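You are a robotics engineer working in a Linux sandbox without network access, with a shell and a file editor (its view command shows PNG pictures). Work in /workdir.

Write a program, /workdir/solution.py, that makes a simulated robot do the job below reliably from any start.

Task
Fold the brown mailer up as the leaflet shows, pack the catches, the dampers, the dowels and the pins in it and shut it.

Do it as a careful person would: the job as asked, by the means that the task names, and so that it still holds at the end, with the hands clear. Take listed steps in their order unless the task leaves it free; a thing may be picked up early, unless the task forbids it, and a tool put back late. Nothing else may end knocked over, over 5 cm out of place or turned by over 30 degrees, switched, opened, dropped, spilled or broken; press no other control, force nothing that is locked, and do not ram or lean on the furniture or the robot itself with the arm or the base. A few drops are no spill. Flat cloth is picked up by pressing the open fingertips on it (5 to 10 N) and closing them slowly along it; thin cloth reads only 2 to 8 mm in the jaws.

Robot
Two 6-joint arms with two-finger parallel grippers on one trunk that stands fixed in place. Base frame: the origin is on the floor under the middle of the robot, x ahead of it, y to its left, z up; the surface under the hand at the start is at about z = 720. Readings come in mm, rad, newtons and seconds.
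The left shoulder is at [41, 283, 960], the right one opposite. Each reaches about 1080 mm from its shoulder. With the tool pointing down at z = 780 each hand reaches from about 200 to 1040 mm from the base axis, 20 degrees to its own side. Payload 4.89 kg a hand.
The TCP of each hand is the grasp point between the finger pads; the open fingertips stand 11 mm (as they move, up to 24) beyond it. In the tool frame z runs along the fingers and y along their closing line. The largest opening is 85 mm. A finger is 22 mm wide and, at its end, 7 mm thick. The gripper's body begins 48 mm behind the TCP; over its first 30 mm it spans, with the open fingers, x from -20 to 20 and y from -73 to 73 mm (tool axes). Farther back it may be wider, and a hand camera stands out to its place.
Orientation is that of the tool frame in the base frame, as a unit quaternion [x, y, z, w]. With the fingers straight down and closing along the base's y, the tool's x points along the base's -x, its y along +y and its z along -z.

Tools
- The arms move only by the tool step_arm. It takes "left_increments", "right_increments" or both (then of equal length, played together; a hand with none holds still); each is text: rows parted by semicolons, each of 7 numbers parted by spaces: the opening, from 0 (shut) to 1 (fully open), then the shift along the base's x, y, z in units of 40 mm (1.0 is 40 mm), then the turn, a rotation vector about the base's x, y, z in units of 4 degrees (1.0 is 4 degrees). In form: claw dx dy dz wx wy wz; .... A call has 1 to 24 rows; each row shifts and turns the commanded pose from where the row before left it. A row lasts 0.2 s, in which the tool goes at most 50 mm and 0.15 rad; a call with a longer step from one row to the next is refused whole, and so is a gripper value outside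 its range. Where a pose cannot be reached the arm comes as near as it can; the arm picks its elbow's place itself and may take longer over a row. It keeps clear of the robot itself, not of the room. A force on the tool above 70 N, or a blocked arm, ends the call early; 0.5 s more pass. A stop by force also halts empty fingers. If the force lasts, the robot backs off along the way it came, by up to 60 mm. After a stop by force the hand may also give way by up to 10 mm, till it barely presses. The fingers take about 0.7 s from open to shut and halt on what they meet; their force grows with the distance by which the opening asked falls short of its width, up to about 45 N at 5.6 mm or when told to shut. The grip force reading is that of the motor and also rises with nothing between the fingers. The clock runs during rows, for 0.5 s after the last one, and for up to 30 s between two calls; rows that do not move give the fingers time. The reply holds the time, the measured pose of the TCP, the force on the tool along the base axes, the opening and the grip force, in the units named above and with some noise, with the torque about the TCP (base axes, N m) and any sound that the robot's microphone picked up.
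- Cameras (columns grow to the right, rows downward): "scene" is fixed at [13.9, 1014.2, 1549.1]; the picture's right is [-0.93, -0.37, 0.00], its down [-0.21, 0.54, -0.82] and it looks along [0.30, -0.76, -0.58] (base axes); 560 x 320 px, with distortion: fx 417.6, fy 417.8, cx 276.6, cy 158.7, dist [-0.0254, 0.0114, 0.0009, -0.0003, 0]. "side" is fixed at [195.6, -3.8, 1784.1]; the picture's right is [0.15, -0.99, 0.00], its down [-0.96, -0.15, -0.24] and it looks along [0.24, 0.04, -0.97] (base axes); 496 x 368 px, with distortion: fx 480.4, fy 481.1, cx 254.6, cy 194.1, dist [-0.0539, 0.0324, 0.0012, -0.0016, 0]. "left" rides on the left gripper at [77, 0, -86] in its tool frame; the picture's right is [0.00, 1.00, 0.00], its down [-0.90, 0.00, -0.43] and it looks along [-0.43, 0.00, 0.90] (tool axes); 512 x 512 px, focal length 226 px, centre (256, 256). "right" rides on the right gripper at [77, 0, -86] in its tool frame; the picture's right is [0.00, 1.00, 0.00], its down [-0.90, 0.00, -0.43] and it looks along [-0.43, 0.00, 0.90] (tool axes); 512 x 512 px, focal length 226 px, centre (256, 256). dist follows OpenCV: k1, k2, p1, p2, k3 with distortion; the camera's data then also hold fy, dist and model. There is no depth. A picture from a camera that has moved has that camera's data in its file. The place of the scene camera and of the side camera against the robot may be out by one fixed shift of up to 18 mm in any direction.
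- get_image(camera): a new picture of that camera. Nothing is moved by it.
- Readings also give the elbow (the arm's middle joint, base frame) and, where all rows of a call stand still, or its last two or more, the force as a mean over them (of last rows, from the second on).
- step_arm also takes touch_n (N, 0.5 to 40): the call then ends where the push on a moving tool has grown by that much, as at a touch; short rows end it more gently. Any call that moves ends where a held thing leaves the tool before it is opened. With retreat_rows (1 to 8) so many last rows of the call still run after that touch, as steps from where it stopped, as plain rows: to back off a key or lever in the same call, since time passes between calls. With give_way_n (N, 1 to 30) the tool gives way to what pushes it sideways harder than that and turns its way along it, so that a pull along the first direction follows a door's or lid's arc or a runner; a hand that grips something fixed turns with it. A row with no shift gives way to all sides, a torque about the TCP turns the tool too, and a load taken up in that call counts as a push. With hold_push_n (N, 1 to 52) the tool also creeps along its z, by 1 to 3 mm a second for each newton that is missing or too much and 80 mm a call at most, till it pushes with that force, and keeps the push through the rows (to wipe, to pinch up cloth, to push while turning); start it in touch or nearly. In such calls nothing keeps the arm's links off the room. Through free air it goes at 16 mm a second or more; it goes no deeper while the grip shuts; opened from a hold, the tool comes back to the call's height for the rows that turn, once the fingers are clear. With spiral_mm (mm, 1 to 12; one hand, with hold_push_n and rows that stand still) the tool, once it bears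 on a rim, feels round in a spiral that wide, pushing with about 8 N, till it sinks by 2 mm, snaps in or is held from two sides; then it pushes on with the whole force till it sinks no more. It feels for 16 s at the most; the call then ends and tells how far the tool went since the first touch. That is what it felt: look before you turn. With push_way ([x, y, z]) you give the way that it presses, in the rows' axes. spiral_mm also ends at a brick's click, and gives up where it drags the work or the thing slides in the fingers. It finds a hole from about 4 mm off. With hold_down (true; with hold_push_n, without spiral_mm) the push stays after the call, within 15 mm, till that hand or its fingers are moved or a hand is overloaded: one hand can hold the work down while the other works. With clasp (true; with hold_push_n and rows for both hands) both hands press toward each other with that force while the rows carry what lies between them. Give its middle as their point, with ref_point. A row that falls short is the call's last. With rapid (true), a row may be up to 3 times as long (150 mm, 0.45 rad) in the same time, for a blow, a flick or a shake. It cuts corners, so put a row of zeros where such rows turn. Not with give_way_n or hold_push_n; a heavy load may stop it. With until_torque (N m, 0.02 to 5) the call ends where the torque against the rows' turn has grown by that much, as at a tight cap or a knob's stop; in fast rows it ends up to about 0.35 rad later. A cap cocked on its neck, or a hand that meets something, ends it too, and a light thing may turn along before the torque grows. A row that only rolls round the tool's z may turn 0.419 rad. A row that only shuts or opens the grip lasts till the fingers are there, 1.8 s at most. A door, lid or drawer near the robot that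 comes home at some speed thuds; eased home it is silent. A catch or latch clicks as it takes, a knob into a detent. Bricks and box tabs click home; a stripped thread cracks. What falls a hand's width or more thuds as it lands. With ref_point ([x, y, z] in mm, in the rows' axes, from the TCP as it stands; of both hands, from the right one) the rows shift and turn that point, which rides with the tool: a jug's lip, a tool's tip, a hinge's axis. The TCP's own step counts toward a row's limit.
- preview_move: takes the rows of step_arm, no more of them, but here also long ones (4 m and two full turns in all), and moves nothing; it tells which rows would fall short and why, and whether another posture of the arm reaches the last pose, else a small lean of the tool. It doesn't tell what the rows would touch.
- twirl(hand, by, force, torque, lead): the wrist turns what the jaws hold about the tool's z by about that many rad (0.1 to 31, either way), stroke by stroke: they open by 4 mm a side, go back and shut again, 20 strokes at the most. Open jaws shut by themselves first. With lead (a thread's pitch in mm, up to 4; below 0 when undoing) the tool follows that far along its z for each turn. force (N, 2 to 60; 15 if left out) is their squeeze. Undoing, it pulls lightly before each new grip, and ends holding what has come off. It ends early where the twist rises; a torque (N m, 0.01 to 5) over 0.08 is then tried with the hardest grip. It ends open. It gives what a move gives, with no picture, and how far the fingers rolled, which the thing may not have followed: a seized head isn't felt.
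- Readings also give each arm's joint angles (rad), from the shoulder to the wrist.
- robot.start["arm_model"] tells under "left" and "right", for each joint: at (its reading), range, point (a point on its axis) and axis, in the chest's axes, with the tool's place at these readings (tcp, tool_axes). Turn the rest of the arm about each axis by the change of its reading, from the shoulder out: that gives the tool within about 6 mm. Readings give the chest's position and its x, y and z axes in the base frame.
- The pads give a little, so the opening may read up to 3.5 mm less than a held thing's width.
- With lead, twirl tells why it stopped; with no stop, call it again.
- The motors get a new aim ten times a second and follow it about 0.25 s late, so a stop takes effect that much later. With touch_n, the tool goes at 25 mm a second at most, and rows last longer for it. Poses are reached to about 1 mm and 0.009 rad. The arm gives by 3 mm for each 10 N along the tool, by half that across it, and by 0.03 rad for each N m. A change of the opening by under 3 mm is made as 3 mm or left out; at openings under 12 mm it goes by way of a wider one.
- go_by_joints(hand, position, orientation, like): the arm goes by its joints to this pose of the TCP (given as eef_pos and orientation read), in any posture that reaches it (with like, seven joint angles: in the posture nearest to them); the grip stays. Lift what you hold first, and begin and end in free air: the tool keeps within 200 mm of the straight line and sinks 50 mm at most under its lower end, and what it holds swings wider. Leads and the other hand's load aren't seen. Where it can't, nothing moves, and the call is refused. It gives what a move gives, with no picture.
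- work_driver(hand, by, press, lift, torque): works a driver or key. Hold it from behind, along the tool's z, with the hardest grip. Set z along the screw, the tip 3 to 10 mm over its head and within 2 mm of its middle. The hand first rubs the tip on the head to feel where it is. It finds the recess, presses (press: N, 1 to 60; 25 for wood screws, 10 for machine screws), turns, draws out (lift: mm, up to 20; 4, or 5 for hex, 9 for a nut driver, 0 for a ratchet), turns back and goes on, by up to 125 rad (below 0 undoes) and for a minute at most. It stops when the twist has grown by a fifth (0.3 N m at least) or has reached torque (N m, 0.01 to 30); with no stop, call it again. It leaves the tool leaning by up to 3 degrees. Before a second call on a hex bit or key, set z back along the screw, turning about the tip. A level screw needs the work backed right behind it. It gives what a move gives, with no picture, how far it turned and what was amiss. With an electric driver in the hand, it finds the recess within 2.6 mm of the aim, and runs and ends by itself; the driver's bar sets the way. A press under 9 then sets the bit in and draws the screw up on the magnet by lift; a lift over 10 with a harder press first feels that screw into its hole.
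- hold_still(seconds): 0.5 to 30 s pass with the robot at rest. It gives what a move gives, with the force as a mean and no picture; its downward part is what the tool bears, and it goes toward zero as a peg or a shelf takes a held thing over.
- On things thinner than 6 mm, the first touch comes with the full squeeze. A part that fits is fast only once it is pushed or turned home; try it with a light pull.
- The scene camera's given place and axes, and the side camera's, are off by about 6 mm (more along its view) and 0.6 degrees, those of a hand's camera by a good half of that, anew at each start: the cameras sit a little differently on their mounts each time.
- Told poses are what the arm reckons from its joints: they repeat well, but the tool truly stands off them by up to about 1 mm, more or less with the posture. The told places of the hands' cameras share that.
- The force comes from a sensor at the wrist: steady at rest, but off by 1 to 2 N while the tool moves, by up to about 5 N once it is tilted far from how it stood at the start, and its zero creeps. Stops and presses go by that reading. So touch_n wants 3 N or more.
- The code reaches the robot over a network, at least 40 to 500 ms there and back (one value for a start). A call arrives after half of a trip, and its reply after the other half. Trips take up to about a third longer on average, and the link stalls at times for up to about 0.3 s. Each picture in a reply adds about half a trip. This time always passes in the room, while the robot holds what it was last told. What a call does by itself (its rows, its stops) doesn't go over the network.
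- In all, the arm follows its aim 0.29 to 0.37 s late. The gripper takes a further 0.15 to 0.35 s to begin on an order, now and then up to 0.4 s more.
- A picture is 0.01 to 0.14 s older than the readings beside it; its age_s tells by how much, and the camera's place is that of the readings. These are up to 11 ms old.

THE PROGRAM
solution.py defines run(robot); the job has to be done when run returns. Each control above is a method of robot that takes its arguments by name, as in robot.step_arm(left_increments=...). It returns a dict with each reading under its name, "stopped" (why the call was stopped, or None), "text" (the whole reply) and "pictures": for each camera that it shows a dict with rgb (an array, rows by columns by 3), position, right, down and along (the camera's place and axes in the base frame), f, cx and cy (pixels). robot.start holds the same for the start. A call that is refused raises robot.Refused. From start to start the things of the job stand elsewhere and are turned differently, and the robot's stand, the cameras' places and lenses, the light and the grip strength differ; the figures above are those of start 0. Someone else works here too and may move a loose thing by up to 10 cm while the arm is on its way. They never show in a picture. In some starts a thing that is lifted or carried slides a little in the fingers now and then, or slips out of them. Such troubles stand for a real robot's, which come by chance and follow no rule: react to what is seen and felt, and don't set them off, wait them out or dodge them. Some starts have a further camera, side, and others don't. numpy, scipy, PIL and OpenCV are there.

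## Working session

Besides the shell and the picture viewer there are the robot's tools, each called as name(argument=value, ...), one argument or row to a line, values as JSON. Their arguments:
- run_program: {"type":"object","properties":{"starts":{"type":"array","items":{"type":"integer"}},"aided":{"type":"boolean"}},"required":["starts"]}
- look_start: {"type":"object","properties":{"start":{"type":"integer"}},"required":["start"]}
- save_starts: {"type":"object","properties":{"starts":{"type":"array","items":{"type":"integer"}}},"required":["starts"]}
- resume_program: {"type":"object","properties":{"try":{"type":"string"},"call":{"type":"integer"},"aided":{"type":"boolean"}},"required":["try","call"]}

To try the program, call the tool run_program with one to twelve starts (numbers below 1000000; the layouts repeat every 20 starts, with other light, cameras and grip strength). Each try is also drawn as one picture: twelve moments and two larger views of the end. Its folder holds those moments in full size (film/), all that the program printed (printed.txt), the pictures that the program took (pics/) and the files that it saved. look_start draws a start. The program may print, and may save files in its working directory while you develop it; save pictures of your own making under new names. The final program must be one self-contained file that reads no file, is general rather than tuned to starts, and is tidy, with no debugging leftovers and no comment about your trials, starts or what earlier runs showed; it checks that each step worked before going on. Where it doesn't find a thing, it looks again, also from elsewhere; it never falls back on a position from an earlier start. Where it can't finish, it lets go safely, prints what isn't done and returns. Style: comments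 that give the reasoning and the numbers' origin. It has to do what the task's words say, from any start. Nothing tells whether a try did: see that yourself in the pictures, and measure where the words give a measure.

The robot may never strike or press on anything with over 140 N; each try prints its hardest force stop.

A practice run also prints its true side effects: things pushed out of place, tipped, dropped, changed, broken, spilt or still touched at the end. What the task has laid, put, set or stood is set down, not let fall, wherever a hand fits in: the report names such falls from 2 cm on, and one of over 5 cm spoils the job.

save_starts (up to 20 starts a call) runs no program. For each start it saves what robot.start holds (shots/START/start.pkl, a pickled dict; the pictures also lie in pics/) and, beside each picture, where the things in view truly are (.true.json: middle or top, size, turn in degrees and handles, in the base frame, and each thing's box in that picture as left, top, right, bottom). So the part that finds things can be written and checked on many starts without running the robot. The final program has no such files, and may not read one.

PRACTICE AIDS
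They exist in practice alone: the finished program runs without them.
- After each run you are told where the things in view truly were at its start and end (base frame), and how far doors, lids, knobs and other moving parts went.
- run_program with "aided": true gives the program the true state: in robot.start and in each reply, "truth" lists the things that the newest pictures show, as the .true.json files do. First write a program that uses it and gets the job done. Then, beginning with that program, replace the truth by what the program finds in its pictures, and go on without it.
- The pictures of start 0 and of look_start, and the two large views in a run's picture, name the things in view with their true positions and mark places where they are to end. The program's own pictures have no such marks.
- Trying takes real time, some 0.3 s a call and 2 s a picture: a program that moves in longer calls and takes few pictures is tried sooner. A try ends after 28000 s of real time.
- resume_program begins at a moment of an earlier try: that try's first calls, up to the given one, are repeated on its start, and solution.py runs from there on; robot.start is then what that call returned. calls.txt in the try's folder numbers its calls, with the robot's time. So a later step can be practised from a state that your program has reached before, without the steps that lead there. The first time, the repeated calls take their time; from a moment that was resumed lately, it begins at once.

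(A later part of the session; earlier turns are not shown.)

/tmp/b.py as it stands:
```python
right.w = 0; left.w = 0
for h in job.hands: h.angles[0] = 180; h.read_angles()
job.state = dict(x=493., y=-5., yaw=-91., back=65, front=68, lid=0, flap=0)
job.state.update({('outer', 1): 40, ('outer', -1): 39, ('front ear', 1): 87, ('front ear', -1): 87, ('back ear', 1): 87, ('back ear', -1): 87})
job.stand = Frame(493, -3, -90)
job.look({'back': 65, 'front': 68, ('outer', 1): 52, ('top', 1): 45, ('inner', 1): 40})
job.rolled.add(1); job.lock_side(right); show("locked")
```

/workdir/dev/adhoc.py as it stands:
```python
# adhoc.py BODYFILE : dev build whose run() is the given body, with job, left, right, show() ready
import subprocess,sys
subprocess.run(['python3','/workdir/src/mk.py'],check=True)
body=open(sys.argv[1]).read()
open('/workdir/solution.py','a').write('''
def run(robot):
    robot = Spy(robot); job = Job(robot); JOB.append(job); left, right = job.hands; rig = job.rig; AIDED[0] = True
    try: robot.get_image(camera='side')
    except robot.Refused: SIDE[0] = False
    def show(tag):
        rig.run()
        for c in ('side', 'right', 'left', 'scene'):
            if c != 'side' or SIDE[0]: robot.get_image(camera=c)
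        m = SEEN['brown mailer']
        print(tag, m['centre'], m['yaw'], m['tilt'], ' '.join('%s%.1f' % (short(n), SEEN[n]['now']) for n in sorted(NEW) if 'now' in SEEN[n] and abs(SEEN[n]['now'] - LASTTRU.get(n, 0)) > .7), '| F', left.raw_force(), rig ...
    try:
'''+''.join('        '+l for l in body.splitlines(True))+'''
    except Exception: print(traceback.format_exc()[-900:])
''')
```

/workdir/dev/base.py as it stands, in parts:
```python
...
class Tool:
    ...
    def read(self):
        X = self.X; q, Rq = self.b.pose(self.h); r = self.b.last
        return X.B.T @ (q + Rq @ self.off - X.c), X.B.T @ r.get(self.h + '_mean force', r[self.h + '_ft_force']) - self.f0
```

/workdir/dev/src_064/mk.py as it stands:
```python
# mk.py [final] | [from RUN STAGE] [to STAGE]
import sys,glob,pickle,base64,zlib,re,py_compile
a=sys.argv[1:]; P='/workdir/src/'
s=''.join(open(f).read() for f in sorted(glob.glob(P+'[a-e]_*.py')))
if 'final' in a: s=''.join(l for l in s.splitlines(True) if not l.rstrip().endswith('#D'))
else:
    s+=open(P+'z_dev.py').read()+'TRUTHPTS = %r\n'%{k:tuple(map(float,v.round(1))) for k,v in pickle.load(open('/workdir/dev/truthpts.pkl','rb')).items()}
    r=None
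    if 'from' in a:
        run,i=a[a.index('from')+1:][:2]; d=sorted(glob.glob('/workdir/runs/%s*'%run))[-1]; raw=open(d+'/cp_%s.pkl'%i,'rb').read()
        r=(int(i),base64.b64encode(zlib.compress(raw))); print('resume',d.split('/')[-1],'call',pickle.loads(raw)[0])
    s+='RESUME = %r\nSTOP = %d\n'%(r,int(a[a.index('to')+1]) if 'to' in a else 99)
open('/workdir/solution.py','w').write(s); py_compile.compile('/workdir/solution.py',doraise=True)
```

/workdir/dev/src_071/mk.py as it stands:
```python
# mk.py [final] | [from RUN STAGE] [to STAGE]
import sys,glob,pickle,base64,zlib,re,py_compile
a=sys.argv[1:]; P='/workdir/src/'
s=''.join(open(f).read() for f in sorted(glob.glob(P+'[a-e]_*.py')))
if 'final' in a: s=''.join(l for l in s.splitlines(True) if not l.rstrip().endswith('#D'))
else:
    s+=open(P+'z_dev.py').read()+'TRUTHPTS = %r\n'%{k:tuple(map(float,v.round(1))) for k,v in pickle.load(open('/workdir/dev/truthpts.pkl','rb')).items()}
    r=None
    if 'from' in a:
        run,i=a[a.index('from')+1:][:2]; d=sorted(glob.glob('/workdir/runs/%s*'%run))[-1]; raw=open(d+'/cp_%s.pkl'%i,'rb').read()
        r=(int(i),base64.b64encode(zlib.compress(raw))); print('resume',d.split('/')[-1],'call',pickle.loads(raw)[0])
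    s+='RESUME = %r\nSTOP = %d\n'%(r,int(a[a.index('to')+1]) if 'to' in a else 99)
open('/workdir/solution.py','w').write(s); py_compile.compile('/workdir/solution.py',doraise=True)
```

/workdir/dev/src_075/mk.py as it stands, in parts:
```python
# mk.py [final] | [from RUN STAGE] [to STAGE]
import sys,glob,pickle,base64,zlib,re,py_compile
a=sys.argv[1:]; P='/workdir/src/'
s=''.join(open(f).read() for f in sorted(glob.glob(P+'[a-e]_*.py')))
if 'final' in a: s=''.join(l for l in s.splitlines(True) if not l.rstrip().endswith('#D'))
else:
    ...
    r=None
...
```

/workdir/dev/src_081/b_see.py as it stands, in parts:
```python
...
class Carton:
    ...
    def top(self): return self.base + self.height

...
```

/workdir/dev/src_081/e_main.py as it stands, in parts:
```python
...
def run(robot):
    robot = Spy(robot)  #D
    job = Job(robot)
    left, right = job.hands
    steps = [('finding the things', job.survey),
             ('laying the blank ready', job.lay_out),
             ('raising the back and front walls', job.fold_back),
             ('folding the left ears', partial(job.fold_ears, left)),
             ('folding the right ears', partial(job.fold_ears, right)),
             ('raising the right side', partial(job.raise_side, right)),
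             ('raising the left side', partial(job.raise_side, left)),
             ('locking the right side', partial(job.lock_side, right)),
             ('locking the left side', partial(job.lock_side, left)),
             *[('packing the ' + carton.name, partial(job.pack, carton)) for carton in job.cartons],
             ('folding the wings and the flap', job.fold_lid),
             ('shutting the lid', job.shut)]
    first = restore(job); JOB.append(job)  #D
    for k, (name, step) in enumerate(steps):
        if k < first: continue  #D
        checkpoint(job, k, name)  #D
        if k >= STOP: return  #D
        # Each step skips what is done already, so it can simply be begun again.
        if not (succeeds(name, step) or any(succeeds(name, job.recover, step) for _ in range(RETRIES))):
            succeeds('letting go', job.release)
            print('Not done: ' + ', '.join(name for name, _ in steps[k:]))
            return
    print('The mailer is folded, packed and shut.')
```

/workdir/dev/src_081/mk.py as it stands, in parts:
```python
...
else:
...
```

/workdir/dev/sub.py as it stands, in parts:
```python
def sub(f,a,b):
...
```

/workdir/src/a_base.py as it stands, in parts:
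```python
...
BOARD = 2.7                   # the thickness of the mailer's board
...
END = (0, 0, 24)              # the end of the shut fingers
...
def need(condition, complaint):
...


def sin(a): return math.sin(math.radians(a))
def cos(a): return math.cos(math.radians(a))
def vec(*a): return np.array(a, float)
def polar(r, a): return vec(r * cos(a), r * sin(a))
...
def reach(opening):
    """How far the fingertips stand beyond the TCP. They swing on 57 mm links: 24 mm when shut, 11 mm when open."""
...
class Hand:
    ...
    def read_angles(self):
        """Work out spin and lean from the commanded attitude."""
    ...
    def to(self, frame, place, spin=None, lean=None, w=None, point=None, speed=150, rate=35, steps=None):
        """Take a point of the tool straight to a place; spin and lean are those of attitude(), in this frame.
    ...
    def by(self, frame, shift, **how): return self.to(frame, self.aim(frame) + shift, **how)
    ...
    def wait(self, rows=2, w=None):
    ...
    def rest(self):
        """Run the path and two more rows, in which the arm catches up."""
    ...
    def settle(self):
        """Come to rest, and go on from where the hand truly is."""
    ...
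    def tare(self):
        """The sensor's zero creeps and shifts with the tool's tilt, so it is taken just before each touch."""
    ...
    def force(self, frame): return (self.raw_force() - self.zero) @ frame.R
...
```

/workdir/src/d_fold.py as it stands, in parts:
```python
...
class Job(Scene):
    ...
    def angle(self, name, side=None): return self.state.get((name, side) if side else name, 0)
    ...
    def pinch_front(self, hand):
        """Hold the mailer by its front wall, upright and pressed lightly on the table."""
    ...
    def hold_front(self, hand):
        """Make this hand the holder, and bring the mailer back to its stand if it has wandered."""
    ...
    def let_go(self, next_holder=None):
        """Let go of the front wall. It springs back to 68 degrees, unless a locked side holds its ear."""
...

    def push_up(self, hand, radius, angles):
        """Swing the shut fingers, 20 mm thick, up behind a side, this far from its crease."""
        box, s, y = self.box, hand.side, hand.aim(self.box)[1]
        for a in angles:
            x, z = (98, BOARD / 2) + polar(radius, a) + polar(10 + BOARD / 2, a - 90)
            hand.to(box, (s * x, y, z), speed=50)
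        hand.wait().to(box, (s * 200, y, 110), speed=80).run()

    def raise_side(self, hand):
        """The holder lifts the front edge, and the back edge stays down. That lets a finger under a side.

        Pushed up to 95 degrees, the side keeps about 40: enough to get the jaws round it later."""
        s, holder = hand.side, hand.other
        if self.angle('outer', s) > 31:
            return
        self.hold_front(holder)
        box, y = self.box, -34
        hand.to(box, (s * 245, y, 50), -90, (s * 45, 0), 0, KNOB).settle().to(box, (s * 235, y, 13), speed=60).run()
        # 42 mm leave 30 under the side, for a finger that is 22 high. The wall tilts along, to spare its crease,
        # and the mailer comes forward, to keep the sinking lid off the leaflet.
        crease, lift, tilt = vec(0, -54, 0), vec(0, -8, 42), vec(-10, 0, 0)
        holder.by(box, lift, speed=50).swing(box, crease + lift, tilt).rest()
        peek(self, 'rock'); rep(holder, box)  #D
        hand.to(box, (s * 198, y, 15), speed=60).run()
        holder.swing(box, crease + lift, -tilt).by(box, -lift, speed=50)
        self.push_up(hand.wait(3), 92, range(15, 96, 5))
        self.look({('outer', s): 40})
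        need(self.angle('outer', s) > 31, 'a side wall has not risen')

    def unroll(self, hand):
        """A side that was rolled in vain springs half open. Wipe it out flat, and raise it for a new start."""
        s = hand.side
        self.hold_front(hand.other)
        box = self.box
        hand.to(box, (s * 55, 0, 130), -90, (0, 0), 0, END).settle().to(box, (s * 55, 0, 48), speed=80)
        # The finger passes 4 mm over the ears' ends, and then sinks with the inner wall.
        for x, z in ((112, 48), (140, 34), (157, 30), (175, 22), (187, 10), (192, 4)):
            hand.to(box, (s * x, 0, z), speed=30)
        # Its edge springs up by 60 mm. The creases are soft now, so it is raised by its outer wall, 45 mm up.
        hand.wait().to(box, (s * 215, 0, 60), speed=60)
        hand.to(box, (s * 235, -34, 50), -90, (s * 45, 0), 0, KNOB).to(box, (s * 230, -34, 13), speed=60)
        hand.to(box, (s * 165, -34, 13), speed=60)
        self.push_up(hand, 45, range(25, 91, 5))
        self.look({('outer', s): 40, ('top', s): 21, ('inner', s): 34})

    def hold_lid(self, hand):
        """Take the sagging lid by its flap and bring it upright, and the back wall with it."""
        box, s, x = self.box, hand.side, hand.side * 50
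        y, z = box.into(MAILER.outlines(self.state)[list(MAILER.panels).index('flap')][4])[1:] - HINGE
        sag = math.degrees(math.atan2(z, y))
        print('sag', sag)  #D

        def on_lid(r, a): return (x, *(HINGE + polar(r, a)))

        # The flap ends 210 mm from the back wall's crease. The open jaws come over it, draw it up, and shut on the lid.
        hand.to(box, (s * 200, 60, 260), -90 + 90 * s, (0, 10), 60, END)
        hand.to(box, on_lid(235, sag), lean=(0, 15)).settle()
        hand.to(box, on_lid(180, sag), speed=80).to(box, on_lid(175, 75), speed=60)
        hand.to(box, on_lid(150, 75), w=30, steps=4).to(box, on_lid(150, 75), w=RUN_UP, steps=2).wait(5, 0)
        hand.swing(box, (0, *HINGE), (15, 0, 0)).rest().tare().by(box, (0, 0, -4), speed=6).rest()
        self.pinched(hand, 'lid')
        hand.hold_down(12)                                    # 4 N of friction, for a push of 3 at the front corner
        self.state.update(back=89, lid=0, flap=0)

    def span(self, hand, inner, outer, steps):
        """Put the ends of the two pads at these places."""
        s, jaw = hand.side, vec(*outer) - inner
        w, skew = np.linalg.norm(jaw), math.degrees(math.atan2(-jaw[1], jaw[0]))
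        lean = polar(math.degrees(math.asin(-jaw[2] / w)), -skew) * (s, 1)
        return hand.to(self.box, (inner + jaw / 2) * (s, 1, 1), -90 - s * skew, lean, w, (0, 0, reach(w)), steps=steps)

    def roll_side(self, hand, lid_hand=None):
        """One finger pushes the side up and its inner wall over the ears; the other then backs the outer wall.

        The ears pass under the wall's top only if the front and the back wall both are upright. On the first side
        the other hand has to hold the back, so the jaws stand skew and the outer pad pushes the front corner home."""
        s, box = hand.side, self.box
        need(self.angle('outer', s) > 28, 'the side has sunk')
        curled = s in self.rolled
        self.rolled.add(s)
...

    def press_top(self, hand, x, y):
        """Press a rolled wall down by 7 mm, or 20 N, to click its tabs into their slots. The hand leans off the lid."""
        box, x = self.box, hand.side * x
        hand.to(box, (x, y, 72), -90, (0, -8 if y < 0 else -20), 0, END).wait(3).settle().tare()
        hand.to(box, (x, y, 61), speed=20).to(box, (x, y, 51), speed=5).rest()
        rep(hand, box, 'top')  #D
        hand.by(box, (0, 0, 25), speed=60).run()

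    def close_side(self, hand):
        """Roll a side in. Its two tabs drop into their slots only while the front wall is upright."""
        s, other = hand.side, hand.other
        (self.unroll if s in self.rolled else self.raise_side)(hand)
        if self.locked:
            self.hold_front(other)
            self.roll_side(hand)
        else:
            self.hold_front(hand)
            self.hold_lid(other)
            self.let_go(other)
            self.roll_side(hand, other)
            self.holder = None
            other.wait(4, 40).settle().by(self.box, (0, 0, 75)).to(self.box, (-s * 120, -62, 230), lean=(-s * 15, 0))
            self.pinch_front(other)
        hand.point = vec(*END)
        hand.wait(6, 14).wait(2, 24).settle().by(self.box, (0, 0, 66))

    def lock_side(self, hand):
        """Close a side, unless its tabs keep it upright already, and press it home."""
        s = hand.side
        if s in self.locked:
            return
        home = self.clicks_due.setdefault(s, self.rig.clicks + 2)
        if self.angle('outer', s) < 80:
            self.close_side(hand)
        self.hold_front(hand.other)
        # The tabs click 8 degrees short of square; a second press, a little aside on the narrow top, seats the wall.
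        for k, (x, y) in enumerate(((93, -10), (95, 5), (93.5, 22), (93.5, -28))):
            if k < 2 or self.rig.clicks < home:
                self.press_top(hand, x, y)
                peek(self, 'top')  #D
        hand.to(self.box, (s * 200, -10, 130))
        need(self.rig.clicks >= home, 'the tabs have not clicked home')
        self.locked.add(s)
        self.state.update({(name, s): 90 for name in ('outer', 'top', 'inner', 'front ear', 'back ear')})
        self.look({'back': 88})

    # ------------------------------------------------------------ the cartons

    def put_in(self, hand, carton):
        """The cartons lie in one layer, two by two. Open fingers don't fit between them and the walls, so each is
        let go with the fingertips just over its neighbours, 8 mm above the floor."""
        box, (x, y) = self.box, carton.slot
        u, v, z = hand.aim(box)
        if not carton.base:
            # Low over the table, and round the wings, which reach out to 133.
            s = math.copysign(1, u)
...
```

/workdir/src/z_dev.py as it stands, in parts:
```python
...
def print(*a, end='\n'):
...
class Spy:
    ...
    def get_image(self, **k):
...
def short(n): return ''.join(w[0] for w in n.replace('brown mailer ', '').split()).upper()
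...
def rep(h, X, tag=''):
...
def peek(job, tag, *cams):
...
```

```bash
cd /workdir; cat $(ls -d runs/* | tail -1)/log.txt | cut -c1-220 | tail -n +7
```

```text
  l lid [0.4 1.3 4.5] F [ 0. -0.  9.] 2.9 g30
#30 look [500.7  -3.6 -92.1] ag 0.98 [-0.4 -1.3 -0.1] Ba89 | BW88
#36 over  [ 0.4  1.2 -0.2] FW67 RBE88 RIW57 ROW74 RWT40
  r  [-0.1 -0.5  0.8] F [0. 0. 3.] 75.7 g1
#40 corner 1 [ 0.4  1.2 -0.2] FW88 RIW68 ROW57 RWT44
  r  [ 0.5 -1.   0.3] F [ 1. -3.  2.] 51.6 g1
#44 corner  [ 0.4  1.2 -0.2] FW86 RIW65 ROW67 RWT41
  r  [ 0.2 -1.3 -0. ] F [ 1. -2.  3.] 64.1 g1
#47 deeper  [ 0.4  1.2 -0.1] FW87 RFE100 RIW91 ROW77 RWT30
  r  [-2.2  0.2  6.4] F [-3. -3. 16.] 63.2 g7
NOTE #48 ['r24 (right hand): the force on the tool passed its limit at 72 N (the readings are from after the stop)]
e(right); show("locked")
                       ~~~~~~~~~~~~~^^^^^^^
  File "solution.py", line 1481, in lock_side
    self.close_side(hand)
    ~~~~~~~~~~~~~~~^^^^^^
  File "solution.py", line 1467, in close_side
    self.roll_side(hand, other)
    ~~~~~~~~~~~~~~^^^^^^^^^^^^^
  File "solution.py", line 1444, in roll_side
    hand.wait(5, 0).run()
    ~~~~~~~~~~~~~~~~~~~^^
  File "solution.py", line 172, in run
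    self.rig.run(**options)
    ~~~~~~~~~~~~^^^^^^^^^^^
  File "solution.py", line 265, in run
    need(why and 'touch_n' in options, why or 'a pose was out of reach')
    ~~~~^^^^^^^^^^^^^^^^^^^^^^^^^^^^^^^^^^^^^^^^^^^^^^^^^^^^^^^^^^^^^^^^
  File "solution.py", line 34, in need
    raise Snag(complaint)
<run_path>.Snag: stopped in row 24 (right hand): the force on the tool passed its limit at 72 N (the readings are from after the stop); the commanded pose is now the measured one
```

```bash
cd /workdir; cat > /tmp/e.py <<'E'
import re
f='/workdir/src/d_fold.py'; s=open(f).read()
def cut(a,b,new=''):
    global s
    i=s.index(a); j=s.index(b,i); s=s[:i]+new+s[j:]
cut('    def unroll(self','    def hold_lid(self')
cut('    def push_up(self','    def raise_side(self')
old="""        self.push_up(hand.wait(3), 92, range(15, 96, 5))
"""
assert old in s
s=s.replace(old,"""        hand.wait(3)
        # The shut fingers, 20 mm thick, swing up behind the side, 92 mm from its crease.
        for a in range(15, 96, 5):
            x, z = (98, BOARD / 2) + polar(92, a) + polar(10 + BOARD / 2, a - 90)
            hand.to(box, (s * x, y, z), speed=50)
        hand.wait().to(box, (s * 200, y, 110), speed=80).run()
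""")
cut('    def roll_side(self','    def press_top(self','''    def turn_over(self, hand, skew):
        """The inner finger pushes a side up, and its inner wall over the ears. Returns where that finger ends."""
        s, y, jaw = hand.side, -10, vec(56, 0, -16)
        need(self.angle('outer', s) > 28, 'the side has sunk')
        self.rolled.add(s)
        self.span(hand, vec(228, y, 110), (228, y, 110) + jaw).settle()
        self.span(hand, vec(228, y, 26), (228, y, 26) + jaw, 5)
        # The side reaches 114 mm from its crease. The finger's sloping back pushes it up from below that edge.
        for a in range(24, 91, 3):
            if a > 45:
                # The outer finger swings clear of the front wall, which leans out by 25 mm, or else of the side.
                y, jaw = (y - 17 / 15, jaw + vec(-45, -65, -20) / 15) if skew else (y, jaw + vec(14, 0, -10) / 15)
            offset = np.interp(a, (30, 90), (14, 19)), np.interp(a, (30, 90), (-18, -26))
            x, z = (98, BOARD / 2) + polar(114, a) + offset
            self.span(hand, vec(x, y, z), (x, y, z) + jaw, 2 if a == 24 else 1)
        # Once the outer wall stands against the ears, the inner wall turns on about the wall's top.
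        for a in range(95, 136 if skew else 171, 5):
            radius, behind = np.interp(a, (90, 135, 170), (33, 30, 37)), np.interp(a, (90, 135, 170), (19, 12, 5))
            x, z = (95, 56.6) + polar(radius, a) + polar(behind, a - 90)
            self.span(hand, vec(x, y, z), (x, y, z) + jaw, 1)
        hand.wait()
        return vec(x, y, z)

    def push_back(self, hand):
        """A side that has sprung open is still curled over the ears, so the outer finger alone can stand it up."""
        y, jaw = -10, vec(50, 0, -50)
        self.span(hand, vec(160, y, 110), (160, y, 110) + jaw).settle()
        for a in range(35, 91, 5):
            x, z = (98 + BOARD / 2, BOARD / 2) + polar(47, a) + (0, 0)
            self.span(hand, (x, y, z) - jaw, (x, y, z), 8 if a == 35 else 1)
        peek(self, 'pushed', 'side', 'scene', hand.name); rep(hand, self.box)  #D
        return vec(60, y, 68)

    def push_corner(self, hand, inner):
        """With the jaws skew, the outer pad pushes the front wall upright and backs the outer wall at the same time."""
        self.span(hand, inner + (0, 19, 0), (91, -56, 46), 10).rest()
        self.span(hand, vec(70, 0, 66), (92.4, -57, 44), 8).rest()
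        self.span(hand, vec(64, -4, 42), (92.6, -57.5, 40), 6).rest()
        peek(self, 'deeper'); rep(hand, self.box)  #D
        # The pad, 22 mm wide, rolls round the corner till the jaws are square to the wall.
        for skew, along, z in ((50, -5, 32), (40, 1, 30), (30, 7, 30), (15, 13, 30), (0, 19, 30)):
            out = polar(1, -skew)
            outer = (99.35, -55) + polar(along, 90 - skew) - (.5 + max(0, along - 11) * sin(skew) / cos(skew)) * out
            inner = outer - out * (outer[0] + 11 * sin(skew) - 74) / cos(skew)
            self.span(hand, vec(*inner, z), (*outer, z), 4)

    def roll_side(self, hand):
        """Roll a side over its ears and clamp it. They pass under its top only if the front and back wall are upright.

        On the first side the other hand holds the back; on the second that is held already, and it holds the front."""
        s, box, first = hand.side, self.box, not self.locked
        inner = self.push_back(hand) if self.sprung(hand) else self.turn_over(hand, first)
        self.state.update({('outer', s): 50, ('top', s): 42, ('inner', s): 60})      # as it springs open if this fails
        if first:
            self.push_corner(hand, inner)
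        else:
            self.span(hand, inner, (99, -10, 49), 5).wait(4)
            self.span(hand, vec(64, -10, 42), (99, -10, 40), 6).rest()
            rep(hand, box, 'deeper')  #D
            self.span(hand, vec(74, -10, 30), (99, -10, 30), 4)
        # The tabs drag on the floor for the last 20 degrees, so the inner wall is pushed home by its lower edge.
        y = -36 if first else -10
        for inner, outer, z, steps in ((65, 100, 12, 5), (65, 100, 6, 3), (80, 99.5, 6, 6), (91.5, 98, 6, 6)):
            self.span(hand, vec(inner, y, z), (outer, y, z), steps).wait(2 * (z == 6))
        hand.wait(5, 0).run()
        rep(hand, box, 'clamp'); peek(self, 'clamp')  #D
        need(7 < hand.width < 12.5, 'the inner wall has not come down')      # outer wall, ear, inner wall: 9 mm

'''.replace(' + (0, 0)\n','\n'))
cut('    def close_side(self','    def lock_side(self','''    def sprung(self, hand): return hand.side in self.rolled and self.angle('outer', hand.side) < 80

    def close_side(self, hand):
        """Roll a side in. Its two tabs drop into their slots only while the front wall is upright."""
        s, other = hand.side, hand.other
        if not self.sprung(hand):
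            self.raise_side(hand)
        if self.locked:
            self.hold_front(other)
            self.roll_side(hand)
        else:
            need(not self.sprung(hand), 'both sides have sprung open')
            self.hold_front(hand)
            self.hold_lid(other)
            self.let_go(other)
            self.roll_side(hand)
            self.holder = None
            other.wait(4, 40).settle().by(self.box, (0, 0, 75)).to(self.box, (-s * 120, -62, 230), lean=(-s * 15, 0))
            self.pinch_front(other)
        hand.point = vec(*END)
        hand.wait(6, 14).wait(2, 24).settle().by(self.box, (0, 0, 66))

''')
old="""    # ------------------------------------------------------------ the cartons
"""
assert s.count(old)==1
s=s.replace(old,'''    def lock_sides(self):
        """A side that has sprung open comes last, when the other one keeps the front and back wall upright for it."""
        for hand in sorted((self.right, self.left), key=self.sprung):
            self.lock_side(hand)

'''+old)
s=s.replace("def span(self, hand, inner, outer, steps):","def span(self, hand, inner, outer, steps=None):")
open(f,'w').write(s)
exec(open('/workdir/dev/sub.py').read())
sub('e','''             ('locking the right side', partial(job.lock_side, right)),
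             ('locking the left side', partial(job.lock_side, left)),
''','''             ('locking the sides', job.lock_sides),
''')
E
python3 /tmp/e.py; sed -i 's/^job.rolled.add.*/job.rolled.add(1); job.lock_sides(); show("locked")/' /tmp/b.py; python3 dev/adhoc.py /tmp/b.py; grep -n "def raise_side" -A26 src/d_fold.py | tail -12
```

```text
226-        hand.to(box, (s * 198, y, 15), speed=60).run()
227-        holder.swing(box, crease + lift, -tilt).by(box, -lift, speed=50)
228-        hand.wait(3)
229-        # The shut fingers, 20 mm thick, swing up behind the side, 92 mm from its crease.
230-        for a in range(15, 96, 5):
231-            x, z = (98, BOARD / 2) + polar(92, a) + polar(10 + BOARD / 2, a - 90)
232-            hand.to(box, (s * x, y, z), speed=50)
233-        hand.wait().to(box, (s * 200, y, 110), speed=80).run()
234-        self.look({('outer', s): 40})
235-        need(self.angle('outer', s) > 31, 'a side wall has not risen')
236-
237-    def hold_lid(self, hand):
```

resume_program(
  try="084_start150",
  call=178,
  aided=true,
)

```text
start 150: the program ran to its end; ended at 707 s after 83 calls; force stops 0; side effects: wr box front is still touched; picture: runs/116_start150/film.png
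truly, at the start (base frame, mm): brown mailer middle [555.0, 110.0, 721.0], turned -120.0 degrees; catches middle [816.0, 227.0, 729.0], turned 131.0 degrees; brown mailer inside top [558.0, 108.0, 723.0], turned -120.0 degrees; dampers middle [476.0, 379.0, 729.0], turned 97.0 degrees; dowels middle [687.0, -183.0, 729.0], turned 16.0 degrees; pins middle [575.0, -169.0, 729.0], turned 33.0 degrees; brown mailer left inner wall middle [649.0, 272.0, 721.0], turned to 0.0 degrees (shut 90.0, open 0.0); brown mailer left wall top middle [633.0, 246.0, 721.0], turned to 0.0 degrees (shut 90.0, open 0.0); brown mailer left front ear middle [545.0, 253.0, 721.0], turned to -0.0 degrees (shut 90.0, open 0.0); brown mailer left outer wall middle [618.0, 219.0, 721.0], turned to -0.0 degrees (shut 90.0, open 0.0); brown mailer left back ear middle [683.0, 172.0, 721.0], turned to 0.0 degrees (shut 90.0, open 0.0); brown mailer right back ear middle [564.0, -33.0, 721.0], turned to 0.0 degrees (shut 90.0, open 0.0); brown mailer right inner wall middle [461.0, -52.0, 721.0], turned to 0.0 degrees (shut 90.0, open 0.0); brown mailer right lid wing middle [641.0, -64.0, 721.0], turned to 0.0 degrees (shut 90.0, open 0.0); brown mailer right wall top middle [476.0, -26.0, 721.0], turned to 0.0 degrees (shut 90.0, open 0.0); brown mailer front wall middle [484.0, 151.0, 721.0], turned to 0.0 degrees (shut 90.0, open 0.0)
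truly, at the end (base frame, mm): brown mailer middle [498.0, -3.0, 722.0], turned -92.0 degrees; catches middle [816.0, 227.0, 729.0], turned 131.0 degrees; brown mailer inside top [502.0, -3.0, 723.0], turned -92.0 degrees; dampers middle [477.0, 412.0, 729.0], turned 90.0 degrees; dowels middle [716.0, -229.0, 729.0], turned 90.0 degrees; pins middle [596.0, -329.0, 729.0], turned 90.0 degrees; brown mailer front wall middle [444.0, -2.0, 749.0], turned to 89.9 degrees (shut 90.0, open 0.0); brown mailer right inner wall middle [495.0, -112.0, 780.0], turned to 69.3 degrees (shut 90.0, open 0.0); brown mailer right front ear middle [465.0, -99.0, 748.0], turned to 86.5 degrees (shut 90.0, open 0.0); brown mailer right wall top middle [494.0, -137.0, 767.0], turned to 40.8 degrees (shut 90.0, open 0.0); brown mailer left inner wall middle [501.0, 88.0, 750.0], turned to 92.4 degrees (shut 90.0, open 0.0); brown mailer left wall top middle [501.0, 92.0, 777.0], turned to 86.8 degrees (shut 90.0, open 0.0); brown mailer left outer wall middle [501.0, 95.0, 749.0], turned to 89.5 degrees (shut 90.0, open 0.0); brown mailer right outer wall middle [495.0, -120.0, 743.0], turned to 49.5 degrees (shut 90.0, open 0.0); brown mailer right lid wing middle [553.0, -112.0, 830.0], turned to 0.1 degrees (shut 90.0, open 0.0); brown mailer right back ear middle [527.0, -101.0, 748.0], turned to 85.9 degrees (shut 90.0, open 0.0)
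truly, parts that move: brown mailer left inner wall turns from 90 (shut) to 0 (open) degrees: 0 at the start, 0 to 110.1 on the way, 92.4 at the end; brown mailer left wall top turns from 90 (shut) to 0 (open) degrees: 0 at the start, 0 to 98.4 on the way, 86.8 at the end; brown mailer left front ear turns from 90 (shut) to 0 (open) degrees: -0 at the start, -0 to 90.8 on the way, 89.5 at the end; brown mailer left outer wall turns from 90 (shut) to 0 (open) degrees: -0 at the start, -0 to 90.5 on the way, 89.5 at the end; brown mailer left back ear turns from 90 (shut) to 0 (open) degrees: 0 at the start, 0 to 90.1 on the way, 89.4 at the end; brown mailer right back ear turns from 90 (shut) to 0 (open) degrees: 0 at the start, 0 to 90.3 on the way, 85.9 at the end; brown mailer right inner wall turns from 90 (shut) to 0 (open) degrees: 0 at the start, 0 to 116 on the way, 69.3 at the end; brown mailer right lid wing turns from 90 (shut) to 0 (open) degrees: 0 at the start, 0 to 0.1 on the way, 0.1 at the end
```

```bash
cd /workdir; cat $(ls -d runs/* | tail -1)/log.txt | cut -c1-220
```

```text
#4 look [499.4  -3.6 -92.5] ag 0.94 [-0.4 -1.9  0. ] Ba62 Fr68 Ro49 Lo40 Rfe87 Lfe88 Rbe86 Lbe88 Rt51 Ri47 | LBE86 LIW7 LOW38 LWT4 RBE86 RIW68 ROW50 RWT40
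  l front wall [0.4 0.8 1.7] F [ 1. -1.  5.] 2.9 g30
sag 61.9
  r lid [0.  0.9 4.1] F [ 1. -0.  9.] 2.9 g30
#16 look [499.1  -3.1 -91.9] ag 0.90 [ 0.3 -1.9  0.4] Ba88 | BW89
#24 deeper  [-0.7  1.8 -0.3] FW85 LBE90 LFE90 LIW28 LOW90 LWT96
  l  [ 0.  -0.7  1.5] F [-2. -3.  6.] 61.5 g2
NOTE #25 ['r4 (left hand): the held thing left the tool]
  l clamp [-0.3 -0.3 -0.1] F [ 1. -0.  0.] 9.3 g13
#29 clamp  [-0.1  5.9  0.5] FW82 LIW110 LWT70
  r front wall [-0.5  1.8  2.2] F [-2.  2.  2.] 3.2 g30
NOTE #35 ['heard: click, click']
  l top [1.3 0.6 7.9] F [ 1. -3. 19.] 0.0 g24
#38 top  [ 0.9  0.6 -0. ] FW90 LIW92 LWT87 RFE86
  l top [ 1.4  0.2 10. ] F [-0. -5. 24.] 0.0 g25
#43 top  [ 0.9  0.6 -0. ] 
#45 look [497.4  -2.9 -91.9] ag 0.94 [-1.  -2.6  0.4]  
#50 look [498.1  -3.  -91.8] ag 0.93 [-1.  -1.5  0.1] Ro49 Ri55 
  l front wall [ 0.3 -0.1  0.9] F [ 0. -0.  3.] 2.9 g30
#57 pushed  [0.1 0.  0.5] RBE89 RFE89 ROW88
  r  [0.4 0.5 0.4] F [-1. -1.  2.] 70.8 g1
  r deeper [0.8 0.6 0. ] F [ 0. -0.  1.] 35.1 g1
  r clamp [0.4 0.6 0.1] F [-1. -1.  0.] 9.3 g13
#62 clamp  [0.4 0.1 0.4] RIW116 ROW90 RWT64
  r top [-1.5 -0.   7.5] F [-0. -3. 20.] 0.0 g25
#68 top  [0.4 0.1 0.4] RBE86 RFE86 RIW69 ROW51 RWT41
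  r top [-0.5 -0.4  9.7] F [ 2. -3. 21.] 0.0 g25
#73 top  [ 0.4 -0.2  0.2] 
  r top [-0.6 -0.1  9.7] F [ 3. -3. 23.] 0.0 g25
#78 top  [ 0.4 -0.2  0.2] 
  r top [-0.6  0.3  7.5] F [ 1. -2. 18.] 0.0 g25
#83 top  [ 0.4 -0.2  0.2] 
Traceback (most recent call last):
  File "solution.py", line 1883, in run
    job.rolled.add(1); job.lock_sides(); show("locked")
                       ~~~~~~~~~~~~~~^^
  File "solution.py", line 1492, in lock_sides
    self.lock_side(hand)
    ~~~~~~~~~~~~~~^^^^^^
  File "solution.py", line 1484, in lock_side
    need(self.rig.clicks >= home, 'the tabs have not clicked home')
    ~~~~^^^^^^^^^^^^^^^^^^^^^^^^^^^^^^^^^^^^^^^^^^^^^^^^^^^^^^^^^^^
  File "solution.py", line 34, in need
    raise Snag(complaint)
<run_path>.Snag: the tabs have not clicked home
```

```bash
cd /workdir; sed -n 229,242p runs/116*/calls.txt | tr '\n' ';'; cat > /tmp/d.py <<'E'
right.w = right.width; left.w = 0
for h in job.hands: h.angles[0] = 180; h.read_angles()
job.state = dict(x=498.1, y=-3., yaw=-91.8, back=88, front=90, lid=0, flap=0)
box = job.box; hand = right; y = -10
def sh(tag):
    hand.wait(3).run(); robot.get_image(camera='right'); robot.get_image(camera='side')
    print(tag, ' '.join('%s%.1f' % (short(n), SEEN[n]['now']) for n in sorted(NEW) if 'now' in SEEN[n] and 'right' in n and 'wing' not in n), SEEN['brown mailer']['tilt'], hand.width, 'g%.0f' % hand.squeeze, hand.force(box))
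hand.point = vec(0, 0, reach(hand.width)); hand.wait(3).run().tare()
job.span(hand, vec(60, y, 68), (99, y, 49), 5).wait(4); sh('a')
job.span(hand, vec(64, y, 42), (99, y, 40), 6); sh('deeper')
job.span(hand, vec(74, y, 30), (99, y, 30), 4); sh('74')
for inner, outer, z, steps in ((65, 100, 12, 5), (65, 100, 6, 3), (80, 99.5, 6, 6), (83.5, 99.5, 6, 2), (87, 99.5, 6, 2)):
    job.span(hand, vec(inner, y, z), (outer, y, z), steps).wait(2 * (z == 6))
    if z == 6: sh('%g' % inner)
for k in range(5):
    hand.by(box, (1, 0, 0)); sh('+%d' % (k + 1))
hand.by(box, (-2.5, 0, 0)).wait(5, 0); sh('clamp')
hand.wait(5, 12.5); sh('12.5')
E
python3 dev/adhoc.py /tmp/d.py
```

```text
229 638.5 s step_arm;230 643.2 s step_arm;231 645.5 s step_arm;232 650.1 s step_arm;233 650.3 s get_image;234 650.7 s get_image;235 651.0 s get_image;236 655.3 s step_arm;237 661.4 s step_arm;238 669.7 s step_arm;239 670.0 s get_image;240 670.3 s get_image;241 674.0 s step_arm;242 676.9 s step_arm;
```

resume_program(
  try="116_start150",
  call=235,
  aided=true,
)

```text
start 150: the program ran to its end; ended at 695 s after 44 calls; force stops 0; side effects: wr box front is still touched; wr box right inner is still touched; picture: runs/117_start150/film.png
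truly, at the start (base frame, mm): brown mailer middle [555.0, 110.0, 721.0], turned -120.0 degrees; catches middle [816.0, 227.0, 729.0], turned 131.0 degrees; brown mailer inside top [558.0, 108.0, 723.0], turned -120.0 degrees; dampers middle [476.0, 379.0, 729.0], turned 97.0 degrees; dowels middle [687.0, -183.0, 729.0], turned 16.0 degrees; pins middle [575.0, -169.0, 729.0], turned 33.0 degrees; brown mailer left inner wall middle [649.0, 272.0, 721.0], turned to 0.0 degrees (shut 90.0, open 0.0); brown mailer left wall top middle [633.0, 246.0, 721.0], turned to 0.0 degrees (shut 90.0, open 0.0); brown mailer left front ear middle [545.0, 253.0, 721.0], turned to -0.0 degrees (shut 90.0, open 0.0); brown mailer left outer wall middle [618.0, 219.0, 721.0], turned to -0.0 degrees (shut 90.0, open 0.0); brown mailer left back ear middle [683.0, 172.0, 721.0], turned to 0.0 degrees (shut 90.0, open 0.0); brown mailer right back ear middle [564.0, -33.0, 721.0], turned to 0.0 degrees (shut 90.0, open 0.0); brown mailer right inner wall middle [461.0, -52.0, 721.0], turned to 0.0 degrees (shut 90.0, open 0.0); brown mailer right lid wing middle [641.0, -64.0, 721.0], turned to 0.0 degrees (shut 90.0, open 0.0); brown mailer right wall top middle [476.0, -26.0, 721.0], turned to 0.0 degrees (shut 90.0, open 0.0); brown mailer front wall middle [484.0, 151.0, 721.0], turned to 0.0 degrees (shut 90.0, open 0.0)
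truly, at the end (base frame, mm): brown mailer middle [498.0, -4.0, 722.0], turned -92.0 degrees; catches middle [816.0, 227.0, 729.0], turned 131.0 degrees; brown mailer inside top [502.0, -4.0, 723.0], turned -92.0 degrees; dampers middle [477.0, 412.0, 729.0], turned 90.0 degrees; dowels middle [716.0, -229.0, 729.0], turned 90.0 degrees; pins middle [596.0, -329.0, 729.0], turned 90.0 degrees; brown mailer right outer wall middle [495.0, -102.0, 749.0], turned to 90.0 degrees (shut 90.0, open 0.0); brown mailer right inner wall middle [495.0, -95.0, 752.0], turned to 112.1 degrees (shut 90.0, open 0.0); brown mailer right front ear middle [465.0, -98.0, 748.0], turned to 89.5 degrees (shut 90.0, open 0.0); brown mailer right wall top middle [495.0, -99.0, 778.0], turned to 65.8 degrees (shut 90.0, open 0.0); brown mailer right back ear middle [527.0, -100.0, 749.0], turned to 89.5 degrees (shut 90.0, open 0.0); brown mailer front wall middle [444.0, -2.0, 749.0], turned to 89.9 degrees (shut 90.0, open 0.0); brown mailer left front ear middle [471.0, 92.0, 748.0], turned to 89.5 degrees (shut 90.0, open 0.0); brown mailer left inner wall middle [501.0, 88.0, 750.0], turned to 92.4 degrees (shut 90.0, open 0.0); brown mailer left wall top middle [501.0, 91.0, 777.0], turned to 86.9 degrees (shut 90.0, open 0.0); brown mailer left outer wall middle [501.0, 95.0, 749.0], turned to 89.5 degrees (shut 90.0, open 0.0)
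truly, parts that move: brown mailer left inner wall turns from 90 (shut) to 0 (open) degrees: 0 at the start, 0 to 110.1 on the way, 92.4 at the end; brown mailer left wall top turns from 90 (shut) to 0 (open) degrees: 0 at the start, 0 to 98.4 on the way, 86.9 at the end; brown mailer left front ear turns from 90 (shut) to 0 (open) degrees: -0 at the start, -0 to 90.8 on the way, 89.5 at the end; brown mailer left outer wall turns from 90 (shut) to 0 (open) degrees: -0 at the start, -0 to 90.5 on the way, 89.5 at the end; brown mailer left back ear turns from 90 (shut) to 0 (open) degrees: 0 at the start, 0 to 90.1 on the way, 89.4 at the end; brown mailer right back ear turns from 90 (shut) to 0 (open) degrees: 0 at the start, 0 to 89.7 on the way, 89.5 at the end; brown mailer right inner wall turns from 90 (shut) to 0 (open) degrees: 0 at the start, 0 to 114.5 on the way, 112.1 at the end; brown mailer right lid wing turns from 90 (shut) to 0 (open) degrees: 0 at the start, 0 to 0.1 on the way, 0.1 at the end
```

```bash
cd /workdir; cat $(ls -d runs/* | tail -1)/log.txt | cut -c1-220
```

```text
a RBE89.4 RFE89.4 RIW67.6 ROW88.8 RWT39.8 0 44.1 g0 [ 0.4  0.5 -1. ]
deeper RBE89.5 RFE89.5 RIW77.8 ROW89.9 RWT47.1 0 35.7 g1 [ 0.7  0.4 -0.6]
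74 RBE89.7 RFE89.7 RIW93.9 ROW90.2 RWT55.8 0 25.5 g2 [ 0.3  0.8 -0.2]
65 RBE89.3 RFE89.4 RIW95.7 ROW88.7 RWT55.3 0 36.0 g0 [ 0.1  0.8 -0.3]
80 RBE89.5 RFE89.5 RIW113.8 ROW89.7 RWT57.4 0 16.8 g3 [ 1.4  0.7 -3.1]
83.5 RBE89.5 RFE89.5 RIW113.1 ROW89.7 RWT58.4 0 16.8 g2 [-0.4  0.4 -2.9]
87 RBE89.6 RFE89.6 RIW114.4 ROW90.1 RWT62.5 0 11.9 g2 [ 0.7  0.6 -1.9]
+1 RBE89.6 RFE89.6 RIW114.3 ROW90.1 RWT63.0 0 11.6 g1 [-0.6  0.4 -1.9]
+2 RBE89.6 RFE89.6 RIW114.4 ROW90.1 RWT63.5 0 11.3 g1 [-1.7  1.1 -1.9]
+3 RBE89.6 RFE89.6 RIW114.2 ROW90.1 RWT64.5 0 11.3 g0 [-1.4  0.6 -1.5]
+4 RBE89.7 RFE89.7 RIW114.2 ROW90.2 RWT65.5 0 11.3 g1 [-1.4  0.8 -1.2]
+5 RBE89.7 RFE89.7 RIW114.2 ROW90.2 RWT65.7 0 11.6 g2 [-3.6  0.5 -1.7]
clamp RBE89.6 RFE89.6 RIW114.0 ROW90.2 RWT65.9 0 9.3 g35 [-1.9  0.3 -1.4]
12.5 RBE89.5 RFE89.5 RIW112.1 ROW90.0 RWT65.8 0 11.9 g1 [-1.9  0.1 -1.4]
```

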